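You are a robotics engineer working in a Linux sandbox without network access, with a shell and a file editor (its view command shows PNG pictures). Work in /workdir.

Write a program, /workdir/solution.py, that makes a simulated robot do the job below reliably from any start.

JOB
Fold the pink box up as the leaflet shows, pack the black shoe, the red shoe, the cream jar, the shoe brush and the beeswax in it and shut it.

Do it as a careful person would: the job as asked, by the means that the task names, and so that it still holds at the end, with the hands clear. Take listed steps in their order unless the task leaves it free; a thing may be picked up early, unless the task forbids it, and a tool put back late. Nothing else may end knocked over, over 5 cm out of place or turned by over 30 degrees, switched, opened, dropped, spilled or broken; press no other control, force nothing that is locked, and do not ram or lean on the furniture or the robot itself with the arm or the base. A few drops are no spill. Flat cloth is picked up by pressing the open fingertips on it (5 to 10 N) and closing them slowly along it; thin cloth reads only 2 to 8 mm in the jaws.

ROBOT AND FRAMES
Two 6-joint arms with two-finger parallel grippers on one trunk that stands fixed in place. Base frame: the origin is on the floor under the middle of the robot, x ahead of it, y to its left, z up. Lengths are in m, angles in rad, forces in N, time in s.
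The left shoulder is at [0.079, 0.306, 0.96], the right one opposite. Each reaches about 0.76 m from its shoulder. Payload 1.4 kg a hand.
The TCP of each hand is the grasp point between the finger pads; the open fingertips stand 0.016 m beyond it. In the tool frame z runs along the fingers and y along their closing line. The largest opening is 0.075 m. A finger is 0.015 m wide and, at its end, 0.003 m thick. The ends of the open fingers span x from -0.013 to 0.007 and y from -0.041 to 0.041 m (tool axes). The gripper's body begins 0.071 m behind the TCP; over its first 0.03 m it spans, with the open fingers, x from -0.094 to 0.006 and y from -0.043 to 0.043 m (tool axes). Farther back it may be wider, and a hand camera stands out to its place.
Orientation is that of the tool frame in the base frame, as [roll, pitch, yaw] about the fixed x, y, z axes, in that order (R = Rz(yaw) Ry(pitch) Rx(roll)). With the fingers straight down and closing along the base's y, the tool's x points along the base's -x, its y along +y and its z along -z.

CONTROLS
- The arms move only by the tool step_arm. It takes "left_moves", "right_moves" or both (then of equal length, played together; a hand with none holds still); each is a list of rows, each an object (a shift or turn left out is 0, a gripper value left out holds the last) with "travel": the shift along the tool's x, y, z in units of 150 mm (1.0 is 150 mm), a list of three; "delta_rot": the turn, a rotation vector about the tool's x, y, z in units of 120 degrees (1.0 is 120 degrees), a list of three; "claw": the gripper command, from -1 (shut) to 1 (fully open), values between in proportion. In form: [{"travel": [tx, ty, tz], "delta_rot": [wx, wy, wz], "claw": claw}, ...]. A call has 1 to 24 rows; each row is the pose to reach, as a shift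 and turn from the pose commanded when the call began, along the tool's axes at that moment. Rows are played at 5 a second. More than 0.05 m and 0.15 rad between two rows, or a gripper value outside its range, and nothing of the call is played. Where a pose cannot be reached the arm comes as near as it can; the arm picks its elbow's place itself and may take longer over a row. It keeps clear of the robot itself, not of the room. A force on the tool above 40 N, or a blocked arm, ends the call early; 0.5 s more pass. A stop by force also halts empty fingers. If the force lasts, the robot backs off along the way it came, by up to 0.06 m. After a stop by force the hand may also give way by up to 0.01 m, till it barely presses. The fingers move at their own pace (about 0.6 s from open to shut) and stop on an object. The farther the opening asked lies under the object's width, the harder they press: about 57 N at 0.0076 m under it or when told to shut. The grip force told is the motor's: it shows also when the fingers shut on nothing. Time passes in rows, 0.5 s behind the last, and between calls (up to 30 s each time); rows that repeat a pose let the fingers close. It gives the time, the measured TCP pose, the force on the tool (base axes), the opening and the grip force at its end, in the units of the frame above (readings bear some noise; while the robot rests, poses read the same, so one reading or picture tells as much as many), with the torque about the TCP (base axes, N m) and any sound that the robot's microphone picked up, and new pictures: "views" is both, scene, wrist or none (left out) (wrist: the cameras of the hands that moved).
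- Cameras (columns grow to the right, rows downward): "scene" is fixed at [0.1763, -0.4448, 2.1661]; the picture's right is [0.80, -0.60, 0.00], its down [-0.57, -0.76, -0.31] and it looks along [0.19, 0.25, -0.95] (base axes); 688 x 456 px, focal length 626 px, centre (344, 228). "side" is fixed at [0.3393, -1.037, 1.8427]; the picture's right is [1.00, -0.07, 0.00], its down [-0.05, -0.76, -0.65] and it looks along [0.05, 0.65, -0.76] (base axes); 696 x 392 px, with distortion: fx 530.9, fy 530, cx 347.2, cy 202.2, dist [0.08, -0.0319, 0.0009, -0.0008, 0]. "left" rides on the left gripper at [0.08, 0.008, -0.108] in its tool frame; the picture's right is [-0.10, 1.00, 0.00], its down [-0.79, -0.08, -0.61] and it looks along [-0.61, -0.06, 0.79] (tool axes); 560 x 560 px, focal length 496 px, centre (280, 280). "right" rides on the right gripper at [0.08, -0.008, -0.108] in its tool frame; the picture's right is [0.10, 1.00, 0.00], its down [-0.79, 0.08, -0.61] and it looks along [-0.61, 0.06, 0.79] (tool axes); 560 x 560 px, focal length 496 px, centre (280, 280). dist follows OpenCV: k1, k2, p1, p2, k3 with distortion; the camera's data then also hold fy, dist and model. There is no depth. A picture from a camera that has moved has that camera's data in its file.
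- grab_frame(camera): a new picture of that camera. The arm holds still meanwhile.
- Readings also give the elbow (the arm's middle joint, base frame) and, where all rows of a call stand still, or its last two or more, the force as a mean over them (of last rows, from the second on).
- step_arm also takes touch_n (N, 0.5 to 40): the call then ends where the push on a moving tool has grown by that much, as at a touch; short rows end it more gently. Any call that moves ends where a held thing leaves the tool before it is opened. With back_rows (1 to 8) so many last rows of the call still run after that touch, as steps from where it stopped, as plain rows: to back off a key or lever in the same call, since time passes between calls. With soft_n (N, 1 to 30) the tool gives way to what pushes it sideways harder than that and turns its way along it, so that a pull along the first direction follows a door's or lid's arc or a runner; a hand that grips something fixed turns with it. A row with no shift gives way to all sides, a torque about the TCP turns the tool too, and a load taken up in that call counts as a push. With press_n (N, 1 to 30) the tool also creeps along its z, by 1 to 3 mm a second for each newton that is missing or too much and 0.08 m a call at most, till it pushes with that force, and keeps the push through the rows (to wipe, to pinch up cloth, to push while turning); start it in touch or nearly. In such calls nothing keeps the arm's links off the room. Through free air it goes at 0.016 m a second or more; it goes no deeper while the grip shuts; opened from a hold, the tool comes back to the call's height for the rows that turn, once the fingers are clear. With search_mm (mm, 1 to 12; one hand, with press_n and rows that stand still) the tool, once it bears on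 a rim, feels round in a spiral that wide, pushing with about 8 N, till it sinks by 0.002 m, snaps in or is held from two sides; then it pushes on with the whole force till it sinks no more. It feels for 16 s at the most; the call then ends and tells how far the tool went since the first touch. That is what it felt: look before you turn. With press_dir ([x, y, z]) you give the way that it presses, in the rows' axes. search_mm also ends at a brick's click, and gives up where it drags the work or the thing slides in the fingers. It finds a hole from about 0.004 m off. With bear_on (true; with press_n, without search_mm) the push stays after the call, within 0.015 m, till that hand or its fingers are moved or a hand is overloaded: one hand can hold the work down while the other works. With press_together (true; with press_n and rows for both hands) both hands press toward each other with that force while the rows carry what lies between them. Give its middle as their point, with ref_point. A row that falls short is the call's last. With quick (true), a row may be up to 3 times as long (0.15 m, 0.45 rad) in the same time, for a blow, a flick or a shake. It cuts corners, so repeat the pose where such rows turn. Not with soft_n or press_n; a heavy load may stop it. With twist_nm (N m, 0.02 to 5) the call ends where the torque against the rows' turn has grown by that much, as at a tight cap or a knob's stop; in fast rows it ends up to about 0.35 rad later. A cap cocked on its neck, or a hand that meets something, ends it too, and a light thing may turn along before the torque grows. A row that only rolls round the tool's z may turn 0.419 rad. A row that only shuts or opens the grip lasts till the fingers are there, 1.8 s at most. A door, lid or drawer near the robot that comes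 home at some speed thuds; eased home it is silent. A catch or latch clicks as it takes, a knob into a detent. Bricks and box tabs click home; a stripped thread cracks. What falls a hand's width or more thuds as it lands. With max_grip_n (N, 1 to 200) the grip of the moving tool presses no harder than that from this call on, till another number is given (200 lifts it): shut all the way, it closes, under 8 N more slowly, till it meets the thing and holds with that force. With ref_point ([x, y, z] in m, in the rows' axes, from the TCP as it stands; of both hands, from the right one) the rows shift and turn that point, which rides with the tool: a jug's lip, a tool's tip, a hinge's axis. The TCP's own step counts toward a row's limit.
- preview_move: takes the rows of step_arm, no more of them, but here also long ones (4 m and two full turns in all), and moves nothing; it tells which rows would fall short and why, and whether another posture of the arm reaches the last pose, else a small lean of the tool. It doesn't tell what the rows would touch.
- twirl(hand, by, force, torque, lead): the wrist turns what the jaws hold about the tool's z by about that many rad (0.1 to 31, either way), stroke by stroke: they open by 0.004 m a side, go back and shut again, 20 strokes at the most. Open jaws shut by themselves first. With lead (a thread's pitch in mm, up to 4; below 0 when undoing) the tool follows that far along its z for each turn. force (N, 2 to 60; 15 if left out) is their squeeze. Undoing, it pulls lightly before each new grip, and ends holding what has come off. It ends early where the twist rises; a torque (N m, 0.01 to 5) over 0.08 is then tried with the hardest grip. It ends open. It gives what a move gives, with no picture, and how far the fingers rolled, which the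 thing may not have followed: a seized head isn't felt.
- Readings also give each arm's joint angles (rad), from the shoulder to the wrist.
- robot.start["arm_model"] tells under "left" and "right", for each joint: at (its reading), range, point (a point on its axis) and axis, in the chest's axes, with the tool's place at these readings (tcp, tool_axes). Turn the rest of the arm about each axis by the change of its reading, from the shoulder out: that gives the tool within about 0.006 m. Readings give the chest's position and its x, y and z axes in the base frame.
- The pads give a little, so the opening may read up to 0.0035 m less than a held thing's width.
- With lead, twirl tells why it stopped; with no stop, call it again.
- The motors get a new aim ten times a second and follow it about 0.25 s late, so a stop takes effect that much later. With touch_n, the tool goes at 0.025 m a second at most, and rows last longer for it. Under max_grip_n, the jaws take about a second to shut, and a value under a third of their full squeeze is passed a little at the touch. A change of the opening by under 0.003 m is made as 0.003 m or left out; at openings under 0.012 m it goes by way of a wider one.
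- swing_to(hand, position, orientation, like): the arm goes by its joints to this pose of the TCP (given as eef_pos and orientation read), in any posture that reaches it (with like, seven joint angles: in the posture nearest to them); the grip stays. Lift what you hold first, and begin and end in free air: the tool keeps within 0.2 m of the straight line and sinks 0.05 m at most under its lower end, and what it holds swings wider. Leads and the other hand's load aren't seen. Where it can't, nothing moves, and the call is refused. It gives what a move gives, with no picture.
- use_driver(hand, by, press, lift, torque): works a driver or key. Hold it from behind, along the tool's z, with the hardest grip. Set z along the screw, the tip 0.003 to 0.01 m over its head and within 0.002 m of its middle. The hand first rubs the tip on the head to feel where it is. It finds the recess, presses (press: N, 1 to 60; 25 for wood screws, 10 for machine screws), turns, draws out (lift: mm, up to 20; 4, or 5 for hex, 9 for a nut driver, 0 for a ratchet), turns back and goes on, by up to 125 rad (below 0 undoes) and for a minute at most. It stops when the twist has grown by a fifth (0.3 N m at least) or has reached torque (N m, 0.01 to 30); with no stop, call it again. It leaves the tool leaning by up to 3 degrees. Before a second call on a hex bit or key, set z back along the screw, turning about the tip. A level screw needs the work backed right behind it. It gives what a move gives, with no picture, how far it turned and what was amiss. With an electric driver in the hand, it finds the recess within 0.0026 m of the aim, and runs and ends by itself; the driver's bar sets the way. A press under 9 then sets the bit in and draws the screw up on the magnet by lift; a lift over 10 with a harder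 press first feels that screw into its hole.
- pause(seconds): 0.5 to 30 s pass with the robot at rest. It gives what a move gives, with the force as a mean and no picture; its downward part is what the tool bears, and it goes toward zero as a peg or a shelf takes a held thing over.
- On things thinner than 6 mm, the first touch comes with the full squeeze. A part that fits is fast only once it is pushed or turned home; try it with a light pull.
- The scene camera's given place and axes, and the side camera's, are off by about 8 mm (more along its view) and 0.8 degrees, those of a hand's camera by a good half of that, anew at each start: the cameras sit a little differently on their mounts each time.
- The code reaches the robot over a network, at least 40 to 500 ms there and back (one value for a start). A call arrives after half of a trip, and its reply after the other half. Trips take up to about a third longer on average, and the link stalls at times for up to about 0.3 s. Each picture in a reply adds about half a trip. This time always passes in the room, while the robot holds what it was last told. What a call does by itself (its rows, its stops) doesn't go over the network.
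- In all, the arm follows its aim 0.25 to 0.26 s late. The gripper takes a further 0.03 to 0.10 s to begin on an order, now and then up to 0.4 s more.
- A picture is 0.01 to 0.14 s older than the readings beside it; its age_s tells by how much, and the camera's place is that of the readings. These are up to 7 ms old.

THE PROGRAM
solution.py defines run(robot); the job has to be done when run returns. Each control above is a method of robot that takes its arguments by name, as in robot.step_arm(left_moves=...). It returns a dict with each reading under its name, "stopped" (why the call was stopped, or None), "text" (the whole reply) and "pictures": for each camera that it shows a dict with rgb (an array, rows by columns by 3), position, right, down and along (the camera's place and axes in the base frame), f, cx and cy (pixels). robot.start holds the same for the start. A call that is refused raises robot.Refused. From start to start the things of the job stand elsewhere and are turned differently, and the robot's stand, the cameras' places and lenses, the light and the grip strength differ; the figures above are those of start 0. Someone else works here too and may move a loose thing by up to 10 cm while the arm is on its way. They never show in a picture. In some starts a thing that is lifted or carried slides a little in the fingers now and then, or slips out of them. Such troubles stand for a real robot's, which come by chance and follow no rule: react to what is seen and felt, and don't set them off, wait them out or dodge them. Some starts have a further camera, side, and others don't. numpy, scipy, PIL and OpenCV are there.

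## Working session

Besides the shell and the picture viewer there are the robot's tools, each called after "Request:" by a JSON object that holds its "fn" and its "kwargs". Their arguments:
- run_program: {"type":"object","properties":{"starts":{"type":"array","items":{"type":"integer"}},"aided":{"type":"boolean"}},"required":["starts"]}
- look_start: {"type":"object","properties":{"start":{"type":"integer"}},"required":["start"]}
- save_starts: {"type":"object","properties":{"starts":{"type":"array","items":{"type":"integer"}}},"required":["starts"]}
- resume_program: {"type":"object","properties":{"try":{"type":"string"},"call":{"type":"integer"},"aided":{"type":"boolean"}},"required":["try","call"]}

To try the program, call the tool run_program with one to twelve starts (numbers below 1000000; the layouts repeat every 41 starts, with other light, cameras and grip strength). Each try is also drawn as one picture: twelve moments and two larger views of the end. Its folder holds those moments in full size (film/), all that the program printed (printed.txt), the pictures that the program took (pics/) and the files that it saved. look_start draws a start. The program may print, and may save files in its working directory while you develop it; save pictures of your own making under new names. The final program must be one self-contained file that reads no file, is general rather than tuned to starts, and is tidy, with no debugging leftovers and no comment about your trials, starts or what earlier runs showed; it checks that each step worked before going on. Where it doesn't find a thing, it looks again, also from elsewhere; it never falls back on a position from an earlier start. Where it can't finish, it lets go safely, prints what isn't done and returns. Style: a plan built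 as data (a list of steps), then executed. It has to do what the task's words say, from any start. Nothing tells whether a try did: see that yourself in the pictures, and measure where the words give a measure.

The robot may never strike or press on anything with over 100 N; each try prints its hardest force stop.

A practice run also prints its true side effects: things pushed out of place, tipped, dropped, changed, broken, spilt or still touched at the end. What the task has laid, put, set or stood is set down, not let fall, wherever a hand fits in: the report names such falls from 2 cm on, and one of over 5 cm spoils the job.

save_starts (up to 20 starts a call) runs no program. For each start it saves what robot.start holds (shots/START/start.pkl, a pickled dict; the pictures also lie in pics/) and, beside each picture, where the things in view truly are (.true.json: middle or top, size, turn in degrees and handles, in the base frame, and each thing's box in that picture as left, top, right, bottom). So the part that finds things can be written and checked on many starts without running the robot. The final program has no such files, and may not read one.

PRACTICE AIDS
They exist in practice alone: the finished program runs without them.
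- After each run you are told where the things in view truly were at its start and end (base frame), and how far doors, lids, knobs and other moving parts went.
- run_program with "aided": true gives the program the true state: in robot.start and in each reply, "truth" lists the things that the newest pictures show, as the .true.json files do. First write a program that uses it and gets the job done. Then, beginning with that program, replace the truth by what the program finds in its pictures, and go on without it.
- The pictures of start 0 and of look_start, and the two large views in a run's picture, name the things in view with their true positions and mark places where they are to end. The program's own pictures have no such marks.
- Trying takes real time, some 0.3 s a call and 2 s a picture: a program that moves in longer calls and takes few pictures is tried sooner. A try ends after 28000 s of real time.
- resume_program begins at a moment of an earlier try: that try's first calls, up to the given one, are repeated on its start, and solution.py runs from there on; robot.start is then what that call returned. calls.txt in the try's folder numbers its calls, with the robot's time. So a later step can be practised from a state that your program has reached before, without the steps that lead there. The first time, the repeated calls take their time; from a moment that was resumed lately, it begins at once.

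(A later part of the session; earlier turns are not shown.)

Request:
{"fn": "resume_program", "kwargs": {"try": "072_start18", "call": 253, "aided": true}}

```text
start 18: the program ran to its end; ended at 622 s after 50 calls; force stops 0; side effects: none; picture: runs/074_start18/film.png
truly, at the start (base frame, m): pink box middle [0.369, -0.078, 0.741], turned -2.0 degrees; black shoe middle [0.467, 0.286, 0.755], turned 96.0 degrees; pink box inside top [0.369, -0.077, 0.743], turned -2.0 degrees; red shoe middle [0.308, 0.339, 0.755], turned -48.0 degrees; cream jar middle [0.199, -0.373, 0.755], turned 26.0 degrees; shoe brush middle [0.521, -0.323, 0.753], turned -135.0 degrees; beeswax middle [0.433, -0.295, 0.751], turned -139.0 degrees; pink box inner wall middle [0.363, -0.215, 0.741], turned to 0.0 degrees (shut 90.0, open 0.0); pink box wall top middle [0.364, -0.192, 0.741], turned to -0.0 degrees (shut 90.0, open 0.0); pink box front wall middle [0.365, -0.168, 0.741], turned to -0.0 degrees (shut 90.0, open 0.0); pink box left front ear middle [0.223, -0.164, 0.741], turned to 0.0 degrees (shut 90.0, open 0.0); pink box left side middle [0.227, -0.072, 0.741], turned to 0.0 degrees (shut 90.0, open 0.0); pink box right front ear middle [0.507, -0.175, 0.741], turned to 0.0 degrees (shut 90.0, open 0.0); orange last forepart middle [0.326, -0.445, 0.767], turned -90.0 degrees; pink box right side middle [0.511, -0.084, 0.741], turned to 0.0 degrees (shut 90.0, open 0.0); pink box back wall middle [0.372, 0.011, 0.741], turned to -0.0 degrees (shut 90.0, open 0.0)
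truly, at the end (base frame, m): pink box middle [0.344, 0.002, 0.741], turned 0.0 degrees; black shoe middle [0.473, 0.293, 0.755], turned 91.0 degrees; pink box inside top [0.344, 0.003, 0.743], turned 0.0 degrees; red shoe middle [0.308, 0.339, 0.755], turned -48.0 degrees; cream jar middle [0.199, -0.373, 0.755], turned 26.0 degrees; shoe brush middle [0.521, -0.323, 0.753], turned -135.0 degrees; beeswax middle [0.433, -0.295, 0.751], turned -139.0 degrees; red last forepart middle [0.327, -0.53, 0.767], turned -90.0 degrees; green last forepart middle [0.326, -0.615, 0.767], turned -90.0 degrees; orange last forepart middle [0.326, -0.445, 0.767], turned -90.0 degrees; yellow last forepart middle [0.471, -0.53, 0.767], turned -90.0 degrees; blue last forepart middle [0.471, -0.615, 0.767], turned -90.0 degrees; pink box lid flap middle [0.343, 0.256, 0.742], turned to 0.3 degrees (shut 90.0, open 0.0)
truly, parts that move: pink box inner wall turns from 90 (shut) to 0 (open) degrees: 0 at the start, -0.1 to 17.1 on the way, 5.8 at the end; pink box wall top turns from 90 (shut) to 0 (open) degrees: -0 at the start, -0 to 98.8 on the way, 57.3 at the end; pink box front wall turns from 90 (shut) to 0 (open) degrees: -0 at the start, -0 to 91.7 on the way, 52.7 at the end; pink box left front ear turns from 90 (shut) to 0 (open) degrees: 0 at the start, 0 to 109.7 on the way, 89.7 at the end; pink box left side turns from 90 (shut) to 0 (open) degrees: 0 at the start, 0 to 85.4 on the way, 85.4 at the end; pink box right front ear turns from 90 (shut) to 0 (open) degrees: 0 at the start, 0 to 105.9 on the way, 86.5 at the end; pink box right side turns from 90 (shut) to 0 (open) degrees: 0 at the start, 0 to 84.8 on the way, 84.8 at the end; pink box back wall turns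 from 90 (shut) to 0 (open) degrees: -0 at the start, -0.2 to 0.2 on the way, 0.1 at the end
== roll score 14 right {'sense': 1, 'along': 0.0, 'pitch': 10} (array([ 0., 45.]), [-0.09, -0.24, -0.97])
  rel tip [96.9  2. ] P [-0.3  0.2  0.3] g55 SL85 FW1 WT1 IW1
  90 tip [ 3.7 84.7] P [-2.5 -0.1  0.3] g55 SL85 FL90 FW83 WT8 IW7
  back tip [80.1 40.3] P [-0.2 -0.2 -0.2] g55 SL85 FW46 WT1 IW1
  95 tip [-3.6 77.7] P [-1.8  0.4  0.5] g55 FL90 FW91 WT7 IW5
  ('tip', 30) tip [-14.7  74. ] P [-4.6 -0.  -5.9] g55 FL109 FW92 WT16 IW12
  ('tip', 45) tip [-22.5  68.7] P [-3.3  0.  -7.3] g55 FL110 FW92 WT29 IW13
  ('tip', 60) tip [-14.5  59.1] P [-3.2 -0.5 -7.8] g55 FL110 FW92 WT32 IW11
  ('tip', 75) tip [-14.4  58.5] P [ -2.5  -1.2 -11.2] g55 FL110 FW92 WT32 IW11
  ('tip', 90) tip [-22.3  45.4] P [-1.4 -0.7 -9. ] g55 FL109 FW92 WT70 IW11
  ('down', 34) tip [-22.5  43.3] P [ -2.5  -0.8 -12.3] g34 FL102 FW91 WT73 IW12
  ('down', 28) tip [-22.3  39. ] P [ -2.6  -1.  -17. ] g34 FL103 FW91 WT82 IW12
  ('down', 22) tip [-22.3  38.1] P [ -3.1  -1.3 -19. ] g34 FL103 FW91 WT84 IW12
  ('down', 17) tip [-22.6  37.5] P [ -3.5  -1.5 -18.8] g34 FL103 FW91 WT85 IW12
  ('down', 13) tip [-22.   36.2] P [ -3.3  -1.5 -21.3] g34 FL103 FW91 WT88 IW12
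  ('down', 16) tip [-21.8  34.4] P [ -3.2  -1.4 -23.6] g34 FL102 FW91 WT92 IW13
  ('gap', 29) tip [-22.   35.6] P [ -2.6  -1.  -15.3] g28 FL101 FW91 WT94 IW11
0.2
  ('gap', 23) tip [-21.2  35.4] P [ -1.7  -0.9 -13.5] g23 FL101 FW91 WT94 IW10
0.0
  ('gap', 17) tip [-17.4  35.7] P [ -1.4  -0.7 -11.9] g21 FL100 FW91 WT94 IW12
20.3
  ('gap', 12) tip [-13.5  35.9] P [ -1.   -0.7 -10. ] g17 FL99 FW91 WT95 IW14
27.5
  ('gap', 8) tip [-10.5  35.8] P [ -1.   -0.6 -10.1] g14 FL98 FW91 WT96 IW17
53.2
  ('gap', 4) tip [-8.4 35.7] P [ -1.1  -0.6 -10.1] g13 FL97 FW91 WT97 IW17
54.1
  rel tip [-17.3  69.9] P [-0.3  0.7 -0.4] g35 FL90 FW68 WT65 IW6

CHECKPOINT roll call 303 t621
```

```bash
cd /workdir && python3 - <<'E'
s=open('src/g_fold.py').read()
s=s.replace('''        slant = min(24, 97 - angle)
        force = self.TORQUE / radius * min(angle / 22, 1) / cos(slant)
        return self.tip(x, z, (-force * cos(angle + slant), -force * sin(angle + slant)))
''','''        force = np.interp(angle, (0, 28, 90), (0, 255, 210)) / radius
        return self.tip(x, z, (-force * cos(angle), -force * sin(angle)))
''')
open('src/g_fold.py','w').write(s)
E
./mk.sh y4.py runs/072_start18/ck_B.pkl && python3 dryrun.py 2>&1 | tail -1
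```

```text
call 253
dry ok 294 calls 1 s
```

Request:
{"fn": "resume_program", "kwargs": {"try": "072_start18", "call": 253, "aided": true}}

```text
start 18: the program crashed; ended at 591 s after 33 calls; force stops 0; side effects: sample box is still touched; sample box inner is still touched; picture: runs/075_start18/film.png
truly, at the start (base frame, m): pink box middle [0.369, -0.078, 0.741], turned -2.0 degrees; black shoe middle [0.467, 0.286, 0.755], turned 96.0 degrees; pink box inside top [0.369, -0.077, 0.743], turned -2.0 degrees; red shoe middle [0.308, 0.339, 0.755], turned -48.0 degrees; cream jar middle [0.199, -0.373, 0.755], turned 26.0 degrees; shoe brush middle [0.521, -0.323, 0.753], turned -135.0 degrees; beeswax middle [0.433, -0.295, 0.751], turned -139.0 degrees; pink box inner wall middle [0.363, -0.215, 0.741], turned to 0.0 degrees (shut 90.0, open 0.0); pink box wall top middle [0.364, -0.192, 0.741], turned to -0.0 degrees (shut 90.0, open 0.0); pink box front wall middle [0.365, -0.168, 0.741], turned to -0.0 degrees (shut 90.0, open 0.0); pink box left front ear middle [0.223, -0.164, 0.741], turned to 0.0 degrees (shut 90.0, open 0.0); pink box left side middle [0.227, -0.072, 0.741], turned to 0.0 degrees (shut 90.0, open 0.0); pink box right front ear middle [0.507, -0.175, 0.741], turned to 0.0 degrees (shut 90.0, open 0.0); orange last forepart middle [0.326, -0.445, 0.767], turned -90.0 degrees; pink box right side middle [0.511, -0.084, 0.741], turned to 0.0 degrees (shut 90.0, open 0.0); pink box back wall middle [0.372, 0.011, 0.741], turned to -0.0 degrees (shut 90.0, open 0.0)
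truly, at the end (base frame, m): pink box middle [0.344, 0.002, 0.741], turned 0.0 degrees; black shoe middle [0.473, 0.293, 0.755], turned 91.0 degrees; pink box inside top [0.344, 0.004, 0.743], turned 0.0 degrees; red shoe middle [0.308, 0.339, 0.755], turned -48.0 degrees; cream jar middle [0.199, -0.373, 0.755], turned 26.0 degrees; shoe brush middle [0.521, -0.323, 0.753], turned -135.0 degrees; beeswax middle [0.433, -0.295, 0.751], turned -139.0 degrees; pink box wall top middle [0.345, -0.062, 0.784], turned to 65.5 degrees (shut 90.0, open 0.0); pink box inner wall middle [0.344, -0.039, 0.788], turned to 12.4 degrees (shut 90.0, open 0.0); pink box front wall middle [0.345, -0.066, 0.762], turned to 92.5 degrees (shut 90.0, open 0.0); pink box back wall middle [0.343, 0.092, 0.741], turned to 0.2 degrees (shut 90.0, open 0.0); pink box left back ear middle [0.242, 0.068, 0.765], turned to 88.8 degrees (shut 90.0, open 0.0); pink box left side middle [0.22, 0.001, 0.762], turned to 82.2 degrees (shut 90.0, open 0.0); pink box left front ear middle [0.244, -0.055, 0.765], turned to 110.3 degrees (shut 90.0, open 0.0); pink box right front ear middle [0.445, -0.053, 0.765], turned to 111.1 degrees (shut 90.0, open 0.0); pink box lid middle [0.343, 0.176, 0.742], turned to -0.0 degrees (shut 90.0, open 0.0)
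truly, parts that move: pink box inner wall turns from 90 (shut) to 0 (open) degrees: 0 at the start, -0.1 to 12.4 on the way, 12.4 at the end; pink box wall top turns from 90 (shut) to 0 (open) degrees: -0 at the start, -0 to 65.5 on the way, 65.5 at the end; pink box front wall turns from 90 (shut) to 0 (open) degrees: -0 at the start, -0 to 93.3 on the way, 92.5 at the end; pink box left front ear turns from 90 (shut) to 0 (open) degrees: 0 at the start, 0 to 119.4 on the way, 110.3 at the end; pink box left side turns from 90 (shut) to 0 (open) degrees: 0 at the start, 0 to 85.3 on the way, 82.2 at the end; pink box right front ear turns from 90 (shut) to 0 (open) degrees: 0 at the start, 0 to 125 on the way, 111.1 at the end; pink box right side turns from 90 (shut) to 0 (open) degrees: 0 at the start, 0 to 84.8 on the way, 84.8 at the end; pink box back wall turns from 90 (shut) to 0 (open) degrees: -0 at the start, -0.2 to 0.2 on the way, 0.2 at the end
== roll score 14 right {'sense': 1, 'along': 0.0, 'pitch': 0} (array([-35.,  45.]), [0.17, -0.47, -0.87])
  rel tip [98.3  0.6] P [0.  0.1 1.1] g55 SL85 FL90 FW1 WT1 IW1
  90 tip [ 2.  84.2] P [-2.3 -0.2  0.8] g55 SL85 FL90 FW85 WT8 IW7
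  back tip [80.5 40.2] P [-0.4 -0.1 -0.5] g55 SL85 FL90 FW46 WT1 IW1
  95 tip [-3.3 77.9] P [-1.9  0.1  0.6] g55 SL85 FL90 FW91 WT6 IW5
  ('tip', 30) tip [-16.7  73.6] P [-5.4  0.1 -2.6] g54 SL83 FL118 FW93 WT17 IW12
  ('tip', 45) tip [-22.2  70.2] P [-4.9  0.  -5.1] g55 SL82 FL119 FW93 WT26 IW12
  ('tip', 60) tip [-27.9  65.1] P [-3.7 -0.1 -7. ] g55 SL82 FL119 FW93 WT37 IW12
  ('tip', 75) tip [-33.1  54.9] P [-2.  -0.2 -6.6] g55 SL81 FL112 FW93 WT56 IW12
  ('tip', 90) tip [-34.   48.9] P [-0.9 -0.2 -8.3] g55 SL82 FL110 FW92 WT65 IW12
Traceback (most recent call last):
  File "solution.py", line 1360, in run
    front(cell)
    ~~~~~^^^^^^
  File "solution.py", line 1348, in front
    assert roll.place()[1] < 47
           ^^^^^^^^^^^^^^^^^^^^
AssertionError
```

```bash
cd /workdir && python3 - <<'E'
s=open('y4.py').read()
s=s.replace("    assert roll.place()[1] < 47\n","    checkpoint(cell, 'tipped')\n")
open('y4.py','w').write(s)
E
./mk.sh y4.py runs/072_start18/ck_B.pkl && python3 dryrun.py 2>&1 | tail -1
```

```text
call 253
dry ok 294 calls 1 s
```

Request:
{"fn": "resume_program", "kwargs": {"try": "072_start18", "call": 253, "aided": true}}

```text
start 18: the program ran to its end; ended at 628 s after 53 calls; force stops 0; side effects: none; picture: runs/076_start18/film.png
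truly, at the start (base frame, m): pink box middle [0.369, -0.078, 0.741], turned -2.0 degrees; black shoe middle [0.467, 0.286, 0.755], turned 96.0 degrees; pink box inside top [0.369, -0.077, 0.743], turned -2.0 degrees; red shoe middle [0.308, 0.339, 0.755], turned -48.0 degrees; cream jar middle [0.199, -0.373, 0.755], turned 26.0 degrees; shoe brush middle [0.521, -0.323, 0.753], turned -135.0 degrees; beeswax middle [0.433, -0.295, 0.751], turned -139.0 degrees; pink box inner wall middle [0.363, -0.215, 0.741], turned to 0.0 degrees (shut 90.0, open 0.0); pink box wall top middle [0.364, -0.192, 0.741], turned to -0.0 degrees (shut 90.0, open 0.0); pink box front wall middle [0.365, -0.168, 0.741], turned to -0.0 degrees (shut 90.0, open 0.0); pink box left front ear middle [0.223, -0.164, 0.741], turned to 0.0 degrees (shut 90.0, open 0.0); pink box left side middle [0.227, -0.072, 0.741], turned to 0.0 degrees (shut 90.0, open 0.0); pink box right front ear middle [0.507, -0.175, 0.741], turned to 0.0 degrees (shut 90.0, open 0.0); orange last forepart middle [0.326, -0.445, 0.767], turned -90.0 degrees; pink box right side middle [0.511, -0.084, 0.741], turned to 0.0 degrees (shut 90.0, open 0.0); pink box back wall middle [0.372, 0.011, 0.741], turned to -0.0 degrees (shut 90.0, open 0.0)
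truly, at the end (base frame, m): pink box middle [0.345, 0.001, 0.741], turned 1.0 degrees; black shoe middle [0.473, 0.293, 0.755], turned 91.0 degrees; pink box inside top [0.345, 0.003, 0.743], turned 1.0 degrees; red shoe middle [0.308, 0.339, 0.755], turned -48.0 degrees; cream jar middle [0.199, -0.373, 0.755], turned 26.0 degrees; shoe brush middle [0.521, -0.323, 0.753], turned -135.0 degrees; beeswax middle [0.433, -0.295, 0.751], turned -139.0 degrees; red last forepart middle [0.327, -0.53, 0.767], turned -90.0 degrees; green last forepart middle [0.326, -0.615, 0.767], turned -90.0 degrees; orange last forepart middle [0.326, -0.445, 0.767], turned -90.0 degrees; yellow last forepart middle [0.471, -0.53, 0.767], turned -90.0 degrees; blue last forepart middle [0.471, -0.615, 0.767], turned -90.0 degrees; pink box lid flap middle [0.343, 0.255, 0.742], turned to 0.3 degrees (shut 90.0, open 0.0)
truly, parts that move: pink box inner wall turns from 90 (shut) to 0 (open) degrees: 0 at the start, -0.1 to 110.4 on the way, 64.2 at the end; pink box wall top turns from 90 (shut) to 0 (open) degrees: -0 at the start, -0 to 99.2 on the way, 52.9 at the end; pink box front wall turns from 90 (shut) to 0 (open) degrees: -0 at the start, -0 to 92.5 on the way, 53.2 at the end; pink box left front ear turns from 90 (shut) to 0 (open) degrees: 0 at the start, 0 to 118.8 on the way, 86.9 at the end; pink box left side turns from 90 (shut) to 0 (open) degrees: 0 at the start, 0 to 91.7 on the way, 85.4 at the end; pink box right front ear turns from 90 (shut) to 0 (open) degrees: 0 at the start, 0 to 115.9 on the way, 85.8 at the end; pink box right side turns from 90 (shut) to 0 (open) degrees: 0 at the start, 0 to 85.2 on the way, 85.2 at the end; pink box back wall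 turns from 90 (shut) to 0 (open) degrees: -0 at the start, -0.2 to 0.3 on the way, 0.1 at the end
== roll score 14 right {'sense': 1, 'along': 0.0, 'pitch': 0} (array([-35.,  45.]), [0.17, -0.47, -0.87])
  rel tip [96.6  2. ] P [-0.2  0.   0.1] g55 SL85 FL90 FW1 WT1 IW1
  90 tip [ 3.6 83.5] P [-2.  -0.   0.8] g55 SL85 FL90 FW84 WT8 IW7
  back tip [80.4 39.4] P [-0.2 -0.   0. ] g55 SL85 FL90 FW46 WT1 IW1
  95 tip [-3.2 77.7] P [-1.7  0.2  0.6] g55 SL85 FL90 FW91 WT6 IW5
  ('tip', 30) tip [-16.1  74. ] P [-5.5  0.3 -3. ] g54 SL84 FL118 FW92 WT16 IW12
  ('tip', 45) tip [-20.4  71. ] P [-5.1 -0.1 -5.6] g55 SL84 FL119 FW92 WT24 IW12
  ('tip', 60) tip [-27.7  63.8] P [-3.5  0.2 -6.7] g55 SL83 FL117 FW92 WT40 IW12
  ('tip', 75) tip [-32.9  53.9] P [-1.6 -0.1 -6.2] g55 SL83 FL111 FW92 WT58 IW12
  ('tip', 90) tip [-33.3  48.3] P [-0.8 -0.2 -8.1] g55 SL83 FL104 FW92 WT66 IW14
CHECKPOINT tipped call 286 t590
  ('down', 34) tip [-34.4  40.1] P [ -0.6   0.1 -10.6] g35 SL87 FL103 FW91 WT78 IW16
  ('down', 28) tip [-33.9  39. ] P [ -1.5  -0.1 -16.9] g35 SL88 FL103 FW91 WT79 IW16
  ('down', 22) tip [-33.5  38.5] P [ -2.1  -0.2 -19.5] g35 SL88 FL103 FW91 WT79 IW15
  ('down', 17) tip [-33.8  38.5] P [ -2.7  -0.2 -19.7] g35 SL88 FL103 FW91 WT80 IW15
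  ('down', 13) tip [-29.5  19.4] P [ -0.9  -0.4 -14.3] g35 SL92 FL94 FW91 WT99 IW33
  ('gap', 29) tip [-25.   2.] P [ 0.7  0.1 -0.5] g30 SL91 FL90 FW88 WT96 IW52
10.3
  ('gap', 23) tip [-19.7   2.4] P [0.7 0.1 0.5] g24 SL90 FL90 FW88 WT94 IW64
7.2
  !! stopped in row 3 (right hand): the held thing left the tool; the commanded pose is now the measured one
  ('gap', 17) tip [-12.9   5.7] P [0.1 0.4 0.8] g17 SL88 FL90 FW90 WT70 IW108
0.1
  ('gap', 12) tip [-7.5 11. ] P [-0.2  0.2  0.3] g11 SL88 FL90 FW90 WT70 IW108
0.1
  ('gap', 8) tip [-5. 11.] P [-0.3  0.2  0.3] g9 SL88 FL90 FW90 WT70 IW110
18.8
  ('gap', 4) tip [-4.2 10.9] P [-0.7  0.2  0.3] g9 SL88 FL90 FW90 WT70 IW110
38.2
  rel tip [-21.5  69.4] P [0.2 0.4 0.3] g34 SL85 FL87 FW53 WT53 IW64

CHECKPOINT roll call 306 t627
```

```bash
cd /workdir && python3 - <<'E'
s=open('src/g_fold.py').read()
s=s.replace('''        return self.tip(x, z, (-force * cos(angle), -force * sin(angle)))
''','''        ease = np.interp(angle, (45, 80), (0, 1))
        return self.tip(x + 2 * ease, z, (1.3 * ease - force * cos(angle), -force * sin(angle)))
''')
open('src/g_fold.py','w').write(s)
s=open('y4.py').read()
a=s.index("    for z, f in ((34, 8)"); b=s.index("    cell.call('pause', seconds=1)")
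s=s[:a]+'''    for z, f in ((36, 8), (30, 10), (24, 11), (18, 10)): arm.move(roll.tip(-32, z, (1.5, -f), 42, 0), step=4); show(('down', z), roll)
    for f in (13, 16):
        if roll.place()[1] > 23: arm.move(roll.tip(-32, 18, (1.5, -f), 42, 0), step=4); show(('down', f), roll)
    for g, z, f in ((34, 17, 7), (28, 17, 4), (22, 17, 2), (16, 17, 0), (12, 17, 0), (8.5, 17, 0)):
        arm.move(*[roll.tip(1.5 - max(g, 9.5), z, (0, -f), g, 0)]*2, step=4); show(('gap', g), roll); print(arm.reading('grasp_force'))
    for z, f in ((14, 4), (11, 8), (8, 12), (5, 14)):
        arm.move(*[roll.tip(-8, z, (0, -f), 8.5, 0)]*2, step=4, views='wrist'); show(('push', z), roll); print(arm.reading('grasp_force'))
'''+s[b:]
open('y4.py','w').write(s)
E
./mk.sh y4.py runs/072_start18/ck_B.pkl && python3 dryrun.py 2>&1 | tail -1
```

```text
call 253
dry ok 298 calls 1 s
```

Request:
{"fn": "resume_program", "kwargs": {"try": "072_start18", "call": 253, "aided": true}}

```text
start 18: the program crashed; ended at 566 s after 22 calls; force stops 0; side effects: sample box is still touched; picture: runs/077_start18/film.png
truly, at the start (base frame, m): pink box middle [0.369, -0.078, 0.741], turned -2.0 degrees; black shoe middle [0.467, 0.286, 0.755], turned 96.0 degrees; pink box inside top [0.369, -0.077, 0.743], turned -2.0 degrees; red shoe middle [0.308, 0.339, 0.755], turned -48.0 degrees; cream jar middle [0.199, -0.373, 0.755], turned 26.0 degrees; shoe brush middle [0.521, -0.323, 0.753], turned -135.0 degrees; beeswax middle [0.433, -0.295, 0.751], turned -139.0 degrees; pink box inner wall middle [0.363, -0.215, 0.741], turned to 0.0 degrees (shut 90.0, open 0.0); pink box wall top middle [0.364, -0.192, 0.741], turned to -0.0 degrees (shut 90.0, open 0.0); pink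 box front wall middle [0.365, -0.168, 0.741], turned to -0.0 degrees (shut 90.0, open 0.0); pink box left front ear middle [0.223, -0.164, 0.741], turned to 0.0 degrees (shut 90.0, open 0.0); pink box left side middle [0.227, -0.072, 0.741], turned to 0.0 degrees (shut 90.0, open 0.0); pink box right front ear middle [0.507, -0.175, 0.741], turned to 0.0 degrees (shut 90.0, open 0.0); orange last forepart middle [0.326, -0.445, 0.767], turned -90.0 degrees; pink box right side middle [0.511, -0.084, 0.741], turned to 0.0 degrees (shut 90.0, open 0.0); pink box back wall middle [0.372, 0.011, 0.741], turned to -0.0 degrees (shut 90.0, open 0.0)
truly, at the end (base frame, m): pink box middle [0.344, 0.002, 0.741], turned 0.0 degrees; black shoe middle [0.473, 0.293, 0.755], turned 91.0 degrees; pink box inside top [0.344, 0.004, 0.743], turned 0.0 degrees; red shoe middle [0.308, 0.339, 0.755], turned -48.0 degrees; cream jar middle [0.199, -0.373, 0.755], turned 26.0 degrees; shoe brush middle [0.521, -0.323, 0.753], turned -135.0 degrees; beeswax middle [0.433, -0.295, 0.751], turned -139.0 degrees; pink box back wall middle [0.343, 0.092, 0.741], turned to 0.2 degrees (shut 90.0, open 0.0); pink box left back ear middle [0.244, 0.068, 0.764], turned to 88.8 degrees (shut 90.0, open 0.0); pink box inner wall middle [0.345, -0.122, 0.781], turned to 0.4 degrees (shut 90.0, open 0.0); pink box wall top middle [0.345, -0.103, 0.767], turned to 0.2 degrees (shut 90.0, open 0.0); pink box front wall middle [0.345, -0.084, 0.754], turned to 35.5 degrees (shut 90.0, open 0.0); pink box left side middle [0.221, 0.001, 0.762], turned to 85.3 degrees (shut 90.0, open 0.0); pink box right front ear middle [0.443, -0.064, 0.764], turned to 86.5 degrees (shut 90.0, open 0.0); pink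 box lid middle [0.343, 0.176, 0.742], turned to -0.0 degrees (shut 90.0, open 0.0); pink box left front ear middle [0.247, -0.064, 0.764], turned to 89.5 degrees (shut 90.0, open 0.0)
truly, parts that move: pink box inner wall turns from 90 (shut) to 0 (open) degrees: 0 at the start, -0.1 to 9.1 on the way, 0.4 at the end; pink box wall top turns from 90 (shut) to 0 (open) degrees: -0 at the start, -0 to 10.5 on the way, 0.2 at the end; pink box front wall turns from 90 (shut) to 0 (open) degrees: -0 at the start, -0 to 43.5 on the way, 35.5 at the end; pink box left front ear turns from 90 (shut) to 0 (open) degrees: 0 at the start, 0 to 89.5 on the way, 89.5 at the end; pink box left side turns from 90 (shut) to 0 (open) degrees: 0 at the start, 0 to 85.3 on the way, 85.3 at the end; pink box right front ear turns from 90 (shut) to 0 (open) degrees: 0 at the start, 0 to 86.5 on the way, 86.5 at the end; pink box right side turns from 90 (shut) to 0 (open) degrees: 0 at the start, 0 to 84.8 on the way, 84.8 at the end; pink box back wall turns from 90 (shut) to 0 (open) degrees: -0 at the start, -0.2 to 0.2 on the way, 0.2 at the end
== roll score 14 right {'sense': 1, 'along': 0.0, 'pitch': 0} (array([-35.,  45.]), [0.17, -0.47, -0.87])
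  rel tip [96.1  0.8] P [-0.1  0.2  1. ] g55 SL85 FL90 FW0 WT1 IW1
  90 tip [-6.3 90.1] P [-1.1 -0.  -1.3] g55 SL85 FL90 FW36 WT0 IW0
Traceback (most recent call last):
  File "solution.py", line 1363, in run
    front(cell)
    ~~~~~^^^^^^
  File "solution.py", line 1344, in front
    assert roll.push()[0] < -1.5
           ^^^^^^^^^^^^^^^^^^^^^
AssertionError
```

```bash
cd /workdir && python3 - <<'E'
s=open('y4.py').read()
a=s.index("    arm.move(*[roll.rising(b, ov) for b in range(5, 91, 5)]"); b=s.index("    for a in range(30, 91, 15)")
s=s[:a]+'''    arm.move(*[roll.rising(b, ov) for b in range(5, 46, 5)], step=5); show(45, roll)
    assert roll.push()[0] < -1.5
    arm.move(*[roll.rising(b, ov, 20) for b in range(40, 9, -10)], roll.beside(6), step=10); show('back', roll); ov = 9
    arm.move(*[roll.rising(b, ov, 18, 40) for b in range(12, 61, 4)], step=8); show(60, roll)
    arm.move(*[roll.rising(b, ov, 18, 40) for b in range(65, 96, 5)], step=8); show(95, roll)
'''+s[b:]
open('y4.py','w').write(s)
s=open('src/g_fold.py').read()
s=s.replace("def rising(self, angle, overlap, rest=None):","def rising(self, angle, overlap, rest=None, peak=45):")
s=s.replace('''            need = np.interp(angle, (rest, 85), (0, 220)) / self.WIDTH
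            inward = need / sin(angle)
''','''            need *= np.clip((angle - rest) / (peak - rest), 0, 1)
            inward = need / sin(angle)
''')
open('src/g_fold.py','w').write(s)
E
./mk.sh y4.py runs/072_start18/ck_B.pkl && python3 dryrun.py 2>&1 | tail -1
```

```text
call 253
dry ok 297 calls 1 s
```

Request:
{"fn": "resume_program", "kwargs": {"try": "072_start18", "call": 253, "aided": true}}

```text
start 18: the program ran to its end; ended at 628 s after 54 calls; force stops 0; side effects: none; picture: runs/078_start18/film.png
truly, at the start (base frame, m): pink box middle [0.369, -0.078, 0.741], turned -2.0 degrees; black shoe middle [0.467, 0.286, 0.755], turned 96.0 degrees; pink box inside top [0.369, -0.077, 0.743], turned -2.0 degrees; red shoe middle [0.308, 0.339, 0.755], turned -48.0 degrees; cream jar middle [0.199, -0.373, 0.755], turned 26.0 degrees; shoe brush middle [0.521, -0.323, 0.753], turned -135.0 degrees; beeswax middle [0.433, -0.295, 0.751], turned -139.0 degrees; pink box inner wall middle [0.363, -0.215, 0.741], turned to 0.0 degrees (shut 90.0, open 0.0); pink box wall top middle [0.364, -0.192, 0.741], turned to -0.0 degrees (shut 90.0, open 0.0); pink box front wall middle [0.365, -0.168, 0.741], turned to -0.0 degrees (shut 90.0, open 0.0); pink box left front ear middle [0.223, -0.164, 0.741], turned to 0.0 degrees (shut 90.0, open 0.0); pink box left side middle [0.227, -0.072, 0.741], turned to 0.0 degrees (shut 90.0, open 0.0); pink box right front ear middle [0.507, -0.175, 0.741], turned to 0.0 degrees (shut 90.0, open 0.0); orange last forepart middle [0.326, -0.445, 0.767], turned -90.0 degrees; pink box right side middle [0.511, -0.084, 0.741], turned to 0.0 degrees (shut 90.0, open 0.0); pink box back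 wall middle [0.372, 0.011, 0.741], turned to -0.0 degrees (shut 90.0, open 0.0)
truly, at the end (base frame, m): pink box middle [0.344, 0.0, 0.741], turned 0.0 degrees; black shoe middle [0.473, 0.293, 0.755], turned 91.0 degrees; pink box inside top [0.344, 0.002, 0.743], turned 0.0 degrees; red shoe middle [0.308, 0.339, 0.755], turned -48.0 degrees; cream jar middle [0.199, -0.373, 0.755], turned 26.0 degrees; shoe brush middle [0.521, -0.323, 0.753], turned -135.0 degrees; beeswax middle [0.433, -0.295, 0.751], turned -139.0 degrees; red last forepart middle [0.327, -0.53, 0.767], turned -90.0 degrees; green last forepart middle [0.326, -0.615, 0.767], turned -90.0 degrees; orange last forepart middle [0.326, -0.445, 0.767], turned -90.0 degrees; yellow last forepart middle [0.471, -0.53, 0.767], turned -90.0 degrees; blue last forepart middle [0.471, -0.615, 0.767], turned -90.0 degrees; pink box lid flap middle [0.344, 0.254, 0.742], turned to 0.3 degrees (shut 90.0, open 0.0)
truly, parts that move: pink box inner wall turns from 90 (shut) to 0 (open) degrees: 0 at the start, -0.1 to 109.7 on the way, 63.3 at the end; pink box wall top turns from 90 (shut) to 0 (open) degrees: -0 at the start, -0 to 98.1 on the way, 53.2 at the end; pink box front wall turns from 90 (shut) to 0 (open) degrees: -0 at the start, -0 to 92 on the way, 52.4 at the end; pink box left front ear turns from 90 (shut) to 0 (open) degrees: 0 at the start, 0 to 114.2 on the way, 87.7 at the end; pink box left side turns from 90 (shut) to 0 (open) degrees: 0 at the start, 0 to 90.2 on the way, 85.4 at the end; pink box right front ear turns from 90 (shut) to 0 (open) degrees: 0 at the start, 0 to 110.2 on the way, 86.5 at the end; pink box right side turns from 90 (shut) to 0 (open) degrees: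 0 at the start, 0 to 84.8 on the way, 84.8 at the end; pink box back wall turns from 90 (shut) to 0 (open) degrees: -0 at the start, -0.2 to 2 on the way, 0 at the end
== roll score 14 right {'sense': 1, 'along': 0.0, 'pitch': 0} (array([-35.,  45.]), [0.17, -0.47, -0.87])
  rel tip [96.2  0.2] P [-0.   0.2  1.6] g55 SL85 FL90 FW0 WT1 IW1
  45 tip [64.6 58.5] P [-4.6 -0.  -0.2] g55 SL85 FL90 FW36 WT10 IW9
  back tip [97.  5.] P [-0.5 -0.3 -0.4] g55 SL85 FL90 FW15 WT1 IW1
  60 tip [43.9 67.2] P [-2.8  0.2 -0. ] g55 SL85 FL90 FW57 WT8 IW7
  95 tip [-2.7 78.4] P [-2.2 -0.   0.2] g55 SL85 FL90 FW90 WT7 IW6
  ('tip', 30) tip [-16.6  74.3] P [-5.5  0.3 -3.2] g54 SL84 FL114 FW92 WT17 IW12
  ('tip', 45) tip [-22.   70.7] P [-5.  -0.1 -5.3] g55 SL84 FL114 FW92 WT27 IW12
  ('tip', 60) tip [-27.7  64.8] P [-3.2  0.1 -7.1] g55 SL84 FL114 FW92 WT40 IW12
  ('tip', 75) tip [-31.5  55.9] P [-0.8 -0.1 -7.3] g55 SL84 FL100 FW91 WT56 IW12
  ('tip', 90) tip [-31.8  44.2] P [ 1.2 -0.2 -6.3] g55 SL86 FL97 FW89 WT76 IW12
CHECKPOINT tipped call 282 t581
  ('down', 36) tip [-28.2  35.3] P [ 0.9 -0.2 -8.1] g42 SL90 FL90 FW84 WT94 IW14
  ('down', 30) tip [-27.5  31.1] P [  0.7  -0.4 -11. ] g42 SL90 FL90 FW85 WT92 IW23
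  ('down', 24) tip [-24.9  19.6] P [ 1.  -0.4 -9.6] g42 SL90 FL89 FW88 WT98 IW39
  ('down', 18) tip [-31.8   5. ] P [ 2.8  0.1 -4. ] g42 SL90 FL89 FW88 WT97 IW38
  ('gap', 34) tip [-30.3   2.7] P [ 1.  -0.4 -0.1] g37 SL90 FL89 FW87 WT89 IW45
22.2
  ('gap', 28) tip [-23.    2.6] P [ 0.8 -0.1  2.6] g28 SL88 FL89 FW87 WT61 IW89
9.1
  !! stopped in row 3 (right hand): the held thing left the tool; the commanded pose is now the measured one
  ('gap', 22) tip [-16.9   5.8] P [0.2 0.1 3. ] g21 SL88 FL89 FW88 WT75 IW88
3.5
  ('gap', 16) tip [-11.3   6. ] P [ 0.2 -0.1  5.1] g17 SL88 FL89 FW89 WT76 IW93
10.3
  !! stopped in row 2 (right hand): the held thing left the tool; the commanded pose is now the measured one
  ('gap', 12) tip [-2.8  8.8] P [0.1 0.3 3.8] g11 SL88 FL90 FW90 WT70 IW106
9.9
  ('gap', 8.5) tip [-5.6  8.5] P [0.1 0.2 3.9] g8 SL88 FL90 FW90 WT70 IW110
44.9
  !! stopped in row 1 (right hand): the held thing left the tool; the commanded pose is now the measured one
  ('push', 14) tip [-4.5  4.3] P [ 0.2 -0.   0.7] g8 SL88 FL90 FW90 WT72 IW108
44.2
  ('push', 11) tip [-4.3  3.3] P [-0.  -0.2 -4.3] g8 SL88 FL90 FW90 WT72 IW108
43.9
  ('push', 8) tip [-4.3  2.6] P [-0.3 -0.2 -9.5] g8 SL88 FL90 FW90 WT72 IW108
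43.9
  ('push', 5) tip [-4.1  2.3] P [ -0.5  -0.3 -12.9] g8 SL88 FL90 FW90 WT72 IW108
44.4
  rel tip [-20.   69.5] P [ 0.   0.3 -0. ] g35 SL88 FL90 FW90 WT70 IW108

CHECKPOINT roll call 307 t627
```

```bash
cd /workdir && python3 - <<'E'
s=open('y4.py').read()
a=s.index("    checkpoint(cell, 'tipped')"); b=s.index("def run")
s=s[:a]+'''    cell.saved = (roll.frame, hold.frame); checkpoint(cell, 'tipped')
    sink(cell, roll, hold)
def sink(cell, roll, hold):
    arm = roll.arm
    for z, f in ((36, 8), (31, 10), (27, 11), (24, 11), (24, 14), (24, 17)):
        arm.move(roll.tip(-30, z, (1.0, -f), 42, 0), step=4); show(('down', z), roll)
        if roll.place()[1] < 27: break
    x, z = roll.place(); r = np.hypot(x + 7.5, z - 40); a0 = bearing(-x - 7.5, 40 - z); print(r, a0)
    for a in (45, 57, 69, 80):
        if a < a0 + 3: continue
        x, z = -6.6 - r * cos(a) - 1.5 * sin(a), 41.1 - r * sin(a) + 1.5 * cos(a)
        arm.move(*[roll.tip(x, z, (0, -max(230 / r * cos(a), 4)), 1.5 - x, 0)] * 2, step=4); show(('arc', a), roll); print(arm.reading('grasp_force'))
    arm.move(*[roll.tip(-8, z, (0, -4), 0, 0)] * 6, step=4, max_grip_n=14); show('pinch', roll); print(arm.reading('grasp_force'))
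    for f in (8, 14, 20):
        arm.move(*[roll.tip(-8, z - 4, (0, -f), 0, 0)] * 2, step=4, views='wrist'); show(('push', f), roll); print(arm.reading('grasp_force'))
    arm.move(*[roll.tip(-20, 12, gap=35, lean=0)]*3, roll.tip(-20, 70, gap=35, lean=0), max_grip_n=200); show('rel', roll)
    leave_places(cell, roll, hold); cell.look('scene'); print(hinges()); checkpoint(cell, 'roll')
'''+s[b:]
s=s.replace("'%s%.0f' % (v, DEV.truth[k]['now'])","'%s%.1f' % (v, DEV.truth[k]['now'])")
open('y4.py','w').write(s)
E
./mk.sh y4.py runs/072_start18/ck_B.pkl && python3 dryrun.py 2>&1 | tail -1
```

```text
call 253
dry ok 294 calls 1 s
```

Request:
{"fn": "resume_program", "kwargs": {"try": "072_start18", "call": 253, "aided": true}}

```text
start 18: the program ran to its end; ended at 620 s after 51 calls; force stops 0; side effects: none; picture: runs/079_start18/film.png
truly, at the start (base frame, m): pink box middle [0.369, -0.078, 0.741], turned -2.0 degrees; black shoe middle [0.467, 0.286, 0.755], turned 96.0 degrees; pink box inside top [0.369, -0.077, 0.743], turned -2.0 degrees; red shoe middle [0.308, 0.339, 0.755], turned -48.0 degrees; cream jar middle [0.199, -0.373, 0.755], turned 26.0 degrees; shoe brush middle [0.521, -0.323, 0.753], turned -135.0 degrees; beeswax middle [0.433, -0.295, 0.751], turned -139.0 degrees; pink box inner wall middle [0.363, -0.215, 0.741], turned to 0.0 degrees (shut 90.0, open 0.0); pink box wall top middle [0.364, -0.192, 0.741], turned to -0.0 degrees (shut 90.0, open 0.0); pink box front wall middle [0.365, -0.168, 0.741], turned to -0.0 degrees (shut 90.0, open 0.0); pink box left front ear middle [0.223, -0.164, 0.741], turned to 0.0 degrees (shut 90.0, open 0.0); pink box left side middle [0.227, -0.072, 0.741], turned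 to 0.0 degrees (shut 90.0, open 0.0); pink box right front ear middle [0.507, -0.175, 0.741], turned to 0.0 degrees (shut 90.0, open 0.0); orange last forepart middle [0.326, -0.445, 0.767], turned -90.0 degrees; pink box right side middle [0.511, -0.084, 0.741], turned to 0.0 degrees (shut 90.0, open 0.0); pink box back wall middle [0.372, 0.011, 0.741], turned to -0.0 degrees (shut 90.0, open 0.0)
truly, at the end (base frame, m): pink box middle [0.344, 0.001, 0.742], turned 0.0 degrees; black shoe middle [0.473, 0.293, 0.755], turned 91.0 degrees; pink box inside top [0.344, 0.003, 0.743], turned 0.0 degrees; red shoe middle [0.308, 0.339, 0.755], turned -48.0 degrees; cream jar middle [0.199, -0.373, 0.755], turned 26.0 degrees; shoe brush middle [0.521, -0.323, 0.753], turned -135.0 degrees; beeswax middle [0.433, -0.295, 0.751], turned -139.0 degrees; red last forepart middle [0.327, -0.53, 0.767], turned -90.0 degrees; green last forepart middle [0.326, -0.615, 0.767], turned -90.0 degrees; orange last forepart middle [0.326, -0.445, 0.767], turned -90.0 degrees; yellow last forepart middle [0.471, -0.53, 0.767], turned -90.0 degrees; blue last forepart middle [0.471, -0.615, 0.767], turned -90.0 degrees; pink box lid flap middle [0.343, 0.256, 0.742], turned to 0.3 degrees (shut 90.0, open 0.0)
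truly, parts that move: pink box inner wall turns from 90 (shut) to 0 (open) degrees: 0 at the start, -0.1 to 54.9 on the way, 30.5 at the end; pink box wall top turns from 90 (shut) to 0 (open) degrees: -0 at the start, -0 to 99 on the way, 57.7 at the end; pink box front wall turns from 90 (shut) to 0 (open) degrees: -0 at the start, -0 to 92.6 on the way, 52.7 at the end; pink box left front ear turns from 90 (shut) to 0 (open) degrees: 0 at the start, 0 to 118.8 on the way, 88.8 at the end; pink box left side turns from 90 (shut) to 0 (open) degrees: 0 at the start, 0 to 91.4 on the way, 85.4 at the end; pink box right front ear turns from 90 (shut) to 0 (open) degrees: 0 at the start, 0 to 118.8 on the way, 86.5 at the end; pink box right side turns from 90 (shut) to 0 (open) degrees: 0 at the start, 0 to 84.8 on the way, 84.8 at the end; pink box back wall turns from 90 (shut) to 0 (open) degrees: -0 at the start, -0.2 to 0.3 on the way, 0.2 at the end
== roll score 14 right {'sense': 1, 'along': 0.0, 'pitch': 0} (array([-35.,  45.]), [0.17, -0.47, -0.87])
  rel tip [97.2  1.7] P [-0.2  0.1  0.4] g55 SL85.3 FL89.5 FW1.2 WT1.4 IW1.4
  45 tip [63.3 58.4] P [-4.9 -0.2  0.2] g55 SL85.3 FL89.5 FW36.7 WT10.8 IW9.4
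  back tip [96.2  3.3] P [-0.6 -0.2  0.7] g55 SL85.3 FL89.5 FW14.5 WT1.1 IW1.2
  60 tip [42.8 65.1] P [-2.3  0.1  1.5] g55 SL85.3 FL89.5 FW58.1 WT8.2 IW6.9
  95 tip [-3.8 76.4] P [-2.2 -0.1  1.3] g55 SL85.3 FL90.1 FW90.6 WT6.9 IW5.8
  ('tip', 30) tip [-15.5  73.3] P [-5.8  0.1 -2.7] g54 SL84.3 FL117.7 FW92.3 WT16.4 IW12.1
  ('tip', 45) tip [-20.   70.6] P [-5.6 -0.2 -5.5] g54 SL83.6 FL118.8 FW92.5 WT23.8 IW12.5
  ('tip', 60) tip [-25.4  65.1] P [-3.8 -0.3 -7.2] g55 SL83.1 FL117.6 FW92.6 WT35.9 IW12.5
  ('tip', 75) tip [-30.9  53.7] P [-0.9 -0.3 -6.2] g55 SL82.9 FL105.1 FW91.9 WT58.1 IW12.5
  ('tip', 90) tip [-30.7  48. ] P [ 0.2 -0.3 -8.2] g55 SL83.9 FL100.7 FW91.3 WT66.9 IW13.8
CHECKPOINT tipped call 285 t584
  ('down', 36) tip [-30.6  36.6] P [ 0.8 -0.1 -8.2] g43 SL89.8 FL98.8 FW91.0 WT88.0 IW12.7
  ('down', 31) tip [-28.9  29.1] P [ 0.7 -0.2 -9.2] g43 SL91.4 FL94.9 FW90.9 WT98.9 IW15.2
  ('down', 27) tip [-27.3  25.8] P [  0.6  -0.4 -10.5] g43 SL91.4 FL94.4 FW90.9 WT99.0 IW23.2
24.40208965190938 35.7272295490254
  ('arc', 45) tip [-26.2  26. ] P [-0.2 -0.1 -6.9] g29 SL91.4 FL93.6 FW90.7 WT98.7 IW26.5
10.3
  ('arc', 57) tip [-20.7  25.8] P [-0.8 -0.2 -7.2] g24 SL91.4 FL93.1 FW90.7 WT98.8 IW33.9
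13.5
  !! stopped in row 2 (right hand): the held thing left the tool; the commanded pose is now the measured one
  ('arc', 69) tip [-15.9  25.9] P [-0.9 -0.1 -7.5] g19 SL91.4 FL91.7 FW90.6 WT97.8 IW46.6
8.2
  ('arc', 80) tip [-11.3  26.1] P [-1.2 -0.  -8.5] g15 SL91.4 FL90.9 FW90.6 WT98.6 IW54.9
11.2
  pinch tip [-6.3 26. ] P [-1.  -0.  -8.4] g15 SL91.4 FL90.5 FW90.6 WT98.6 IW54.9
11.8
  ('push', 8) tip [-5.7 25.4] P [ -1.4  -0.1 -14. ] g15 SL91.4 FL90.2 FW90.6 WT98.6 IW54.9
11.6
  ('push', 14) tip [-5.5 25.2] P [ -1.5  -0.1 -20. ] g15 SL91.4 FL90.0 FW90.6 WT98.6 IW54.9
11.4
  ('push', 20) tip [-5.5 24.6] P [ -1.5  -0.1 -25.7] g15 SL91.4 FL90.0 FW90.6 WT98.6 IW54.9
11.4
  rel tip [-20.7  67.3] P [0.3 0.3 1.2] g35 SL85.4 FL88.8 FW52.8 WT57.8 IW30.5

CHECKPOINT roll call 304 t620
```

```bash
cd /workdir && python3 - <<'E'
s=open('y4.py').read()
a=s.index("def sink("); b=s.index("def run")
s=s[:a]+'''def sink(cell, roll, hold):
    arm = roll.arm
    for x, z, f in ((-30, 36, 8), (-30, 31, 10), (-28, 25, 10), (-26, 19, 9), (-23, 13, 7), (-23, 13, 10), (-23, 13, 13)):
        arm.move(roll.tip(x, z, (1.0, -f), 42, 0), step=4); show(('down', z), roll)
        if roll.place()[1] < 17: break
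    for g in (26, 20, 14):
        arm.move(*[roll.tip(1.5 - g, 10, (0, 0), g, 0)] * 2, step=4); show(('gap', g), roll); print(arm.reading('grasp_force'))
    cell.saved = (roll.frame, hold.frame); checkpoint(cell, 'near')
    for n in (6, 12, 20, 6):
        arm.move(*[roll.tip(-8, 10, (0, -2), 0, 0)] * 8, step=4, max_grip_n=n); show(('pinch', n), roll); print(arm.reading('grasp_force'), arm.gap())
    for f in (8, 14):
        arm.move(*[roll.tip(-8, 5, (0, -f), 0, 0)] * 2, step=4); show(('push', f), roll); print(arm.reading('grasp_force'))
    arm.move(*[roll.tip(-20, 12, gap=35, lean=0)]*3, roll.tip(-20, 70, gap=35, lean=0), max_grip_n=200, views='wrist'); show('rel', roll)
    cell.call('pause', seconds=5); show('rel', roll)
    leave_places(cell, roll, hold); cell.look('scene'); print(hinges()); checkpoint(cell, 'roll')
'''+s[b:]
open('y4.py','w').write(s)
E
./mk.sh y4.py runs/072_start18/ck_B.pkl && python3 dryrun.py 2>&1 | tail -1
```

```text
call 253
dry ok 297 calls 2 s
```

Request:
{"fn": "resume_program", "kwargs": {"try": "072_start18", "call": 253, "aided": true}}

```text
start 18: the program ran to its end; ended at 634 s after 53 calls; force stops 0; side effects: sample box on the floor; sample cream on the floor; picture: runs/080_start18/film.png
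truly, at the start (base frame, m): pink box middle [0.369, -0.078, 0.741], turned -2.0 degrees; black shoe middle [0.467, 0.286, 0.755], turned 96.0 degrees; pink box inside top [0.369, -0.077, 0.743], turned -2.0 degrees; red shoe middle [0.308, 0.339, 0.755], turned -48.0 degrees; cream jar middle [0.199, -0.373, 0.755], turned 26.0 degrees; shoe brush middle [0.521, -0.323, 0.753], turned -135.0 degrees; beeswax middle [0.433, -0.295, 0.751], turned -139.0 degrees; pink box inner wall middle [0.363, -0.215, 0.741], turned to 0.0 degrees (shut 90.0, open 0.0); pink box wall top middle [0.364, -0.192, 0.741], turned to -0.0 degrees (shut 90.0, open 0.0); pink box front wall middle [0.365, -0.168, 0.741], turned to -0.0 degrees (shut 90.0, open 0.0); pink box left front ear middle [0.223, -0.164, 0.741], turned to 0.0 degrees (shut 90.0, open 0.0); pink box left side middle [0.227, -0.072, 0.741], turned to 0.0 degrees (shut 90.0, open 0.0); pink box right front ear middle [0.507, -0.175, 0.741], turned to 0.0 degrees (shut 90.0, open 0.0); orange last forepart middle [0.326, -0.445, 0.767], turned -90.0 degrees; pink box right side middle [0.511, -0.084, 0.741], turned to 0.0 degrees (shut 90.0, open 0.0); pink box back wall middle [0.372, 0.011, 0.741], turned to -0.0 degrees (shut 90.0, open 0.0)
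truly, at the end (base frame, m): pink box middle [0.1, -0.538, 0.002], turned -148.0 degrees; black shoe middle [0.473, 0.293, 0.755], turned 91.0 degrees; red shoe middle [0.308, 0.339, 0.755], turned -48.0 degrees; cream jar middle [-0.063, -0.347, 0.017], turned 3.0 degrees; shoe brush middle [0.521, -0.323, 0.753], turned -135.0 degrees; beeswax middle [0.432, -0.292, 0.751], turned -143.0 degrees; red last forepart middle [0.327, -0.53, 0.767], turned -90.0 degrees; green last forepart middle [0.326, -0.615, 0.767], turned -90.0 degrees; orange last forepart middle [0.326, -0.445, 0.767], turned -90.0 degrees; yellow last forepart middle [0.471, -0.53, 0.767], turned -90.0 degrees; blue last forepart middle [0.471, -0.615, 0.767], turned -90.0 degrees
truly, parts that move: pink box inner wall turns from 90 (shut) to 0 (open) degrees: 0 at the start, -0.1 to 95.5 on the way, 80.1 at the end; pink box wall top turns from 90 (shut) to 0 (open) degrees: -0 at the start, -0 to 98 on the way, 54.5 at the end; pink box front wall turns from 90 (shut) to 0 (open) degrees: -0 at the start, -0 to 92 on the way, 81.4 at the end; pink box left front ear turns from 90 (shut) to 0 (open) degrees: 0 at the start, 0 to 113.8 on the way, 88.9 at the end; pink box left side turns from 90 (shut) to 0 (open) degrees: 0 at the start, 0 to 90.2 on the way, 89.2 at the end; pink box right front ear turns from 90 (shut) to 0 (open) degrees: 0 at the start, 0 to 109.5 on the way, 88.9 at the end; pink box right side turns from 90 (shut) to 0 (open) degrees: 0 at the start, 0 to 89.2 on the way, 89.2 at the end; pink box back wall turns from 90 (shut) to 0 (open) degrees: -0 at the start, -1.6 to 13 on the way, -1.6 at the end
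 back tip [97.6  4.1] P [-0.5  0.   0. ] g55 SL85.3 FL89.5 FW14.6 WT1.3 IW1.4
  60 tip [45.5 66.2] P [-3.   0.4  0.3] g55 SL85.3 FL89.5 FW55.8 WT7.8 IW6.6
  95 tip [-2.4 78.2] P [-2.3  0.2  0.3] g55 SL85.3 FL89.5 FW89.2 WT7.1 IW6.0
  ('tip', 30) tip [-16.5  74. ] P [-5.5  0.5 -3.1] g54 SL84.5 FL113.4 FW92.0 WT18.0 IW12.4
  ('tip', 45) tip [-22.6  70.1] P [-4.8  0.3 -5.2] g55 SL84.5 FL113.8 FW92.0 WT28.9 IW12.5
  ('tip', 60) tip [-27.8  63.1] P [-3.   0.1 -6.2] g55 SL84.4 FL113.1 FW91.9 WT42.6 IW12.5
  ('tip', 75) tip [-31.5  54.5] P [-0.5 -0.1 -6.5] g55 SL84.5 FL99.9 FW91.2 WT58.7 IW12.5
  ('tip', 90) tip [-31.2  43.8] P [ 1.1  0.1 -6.4] g55 SL86.4 FL97.1 FW89.5 WT77.3 IW12.5
CHECKPOINT tipped call 282 t581
  ('down', 36) tip [-28.3  34.8] P [ 0.8  0.  -7.7] g42 SL90.1 FL90.1 FW84.6 WT94.6 IW14.1
  ('down', 31) tip [-27.6  31.4] P [  0.6  -0.1 -10.4] g42 SL90.1 FL89.9 FW85.4 WT93.1 IW22.5
  ('down', 25) tip [-25.3  21.5] P [ 1.1 -0.1 -8.6] g42 SL90.2 FL89.5 FW87.7 WT97.7 IW36.1
  ('down', 19) tip [-25.5  18.7] P [ 1.  -0.  -8.9] g42 SL90.2 FL89.5 FW87.9 WT98.0 IW39.3
  ('down', 13) tip [-29.7  13.2] P [ 2.2  0.  -6.2] g42 SL90.2 FL89.4 FW87.9 WT97.8 IW40.7
  !! stopped in row 9 (right hand): the held thing left the tool; the commanded pose is now the measured one
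  ('gap', 26) tip [-10.1   9.5] P [-0.1  0.1  0.2] g26 SL90.2 FL89.5 FW88.3 WT97.7 IW55.5
6.0
  !! stopped in row 2 (right hand): the held thing left the tool; the commanded pose is now the measured one
  ('gap', 20) tip [-7.1 10.6] P [-0.3 -0.  -0.4] g20 SL88.2 FL89.4 FW88.1 WT81.8 IW80.3
3.0
  ('gap', 14) tip [-11.9  11.1] P [-0.1 -0.1 -0.6] g16 SL88.2 FL90.0 FW89.9 WT74.4 IW93.6
13.4
CHECKPOINT near call 292 t599
  ('pinch', 6) tip [-5.2 10.5] P [-0.3 -0.1 -2.4] g16 SL88.0 FL89.4 FW88.6 WT76.7 IW91.8
7.7 16.2
  ('pinch', 12) tip [-5.1 10.5] P [-0.5  0.  -2.5] g16 SL88.0 FL89.4 FW88.6 WT76.6 IW91.9
10.4 15.9
  ('pinch', 20) tip [-5.1 10.5] P [-0.5  0.  -2.6] g15 SL87.9 FL90.1 FW89.4 WT73.9 IW95.5
16.9 15.100000000000001
  ('pinch', 6) tip [-5.  10.5] P [-0.6  0.  -2.6] g15 SL87.9 FL89.9 FW89.2 WT74.2 IW95.4
7.3 15.4
  ('push', 8) tip [-4.7  9.6] P [ -1.1  -0.1 -10.6] g15 SL87.9 FL89.7 FW89.0 WT74.5 IW95.2
7.3
  ('push', 14) tip [-4.4  7.3] P [ -0.8  -0.3 -15.3] g16 SL87.9 FL89.6 FW88.9 WT74.6 IW95.2
8.7
  rel tip [-20.8  44.1] P [ 3.5  1.9 12.3] g37 SL87.8 FL88.7 FW81.5 WT54.3 IW76.6
  rel tip [-20.2  44.5] P [ 3.2  1.8 12.1] g37 SL88.5 FL88.7 FW80.9 WT53.4 IW78.5

CHECKPOINT roll call 306 t633
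```

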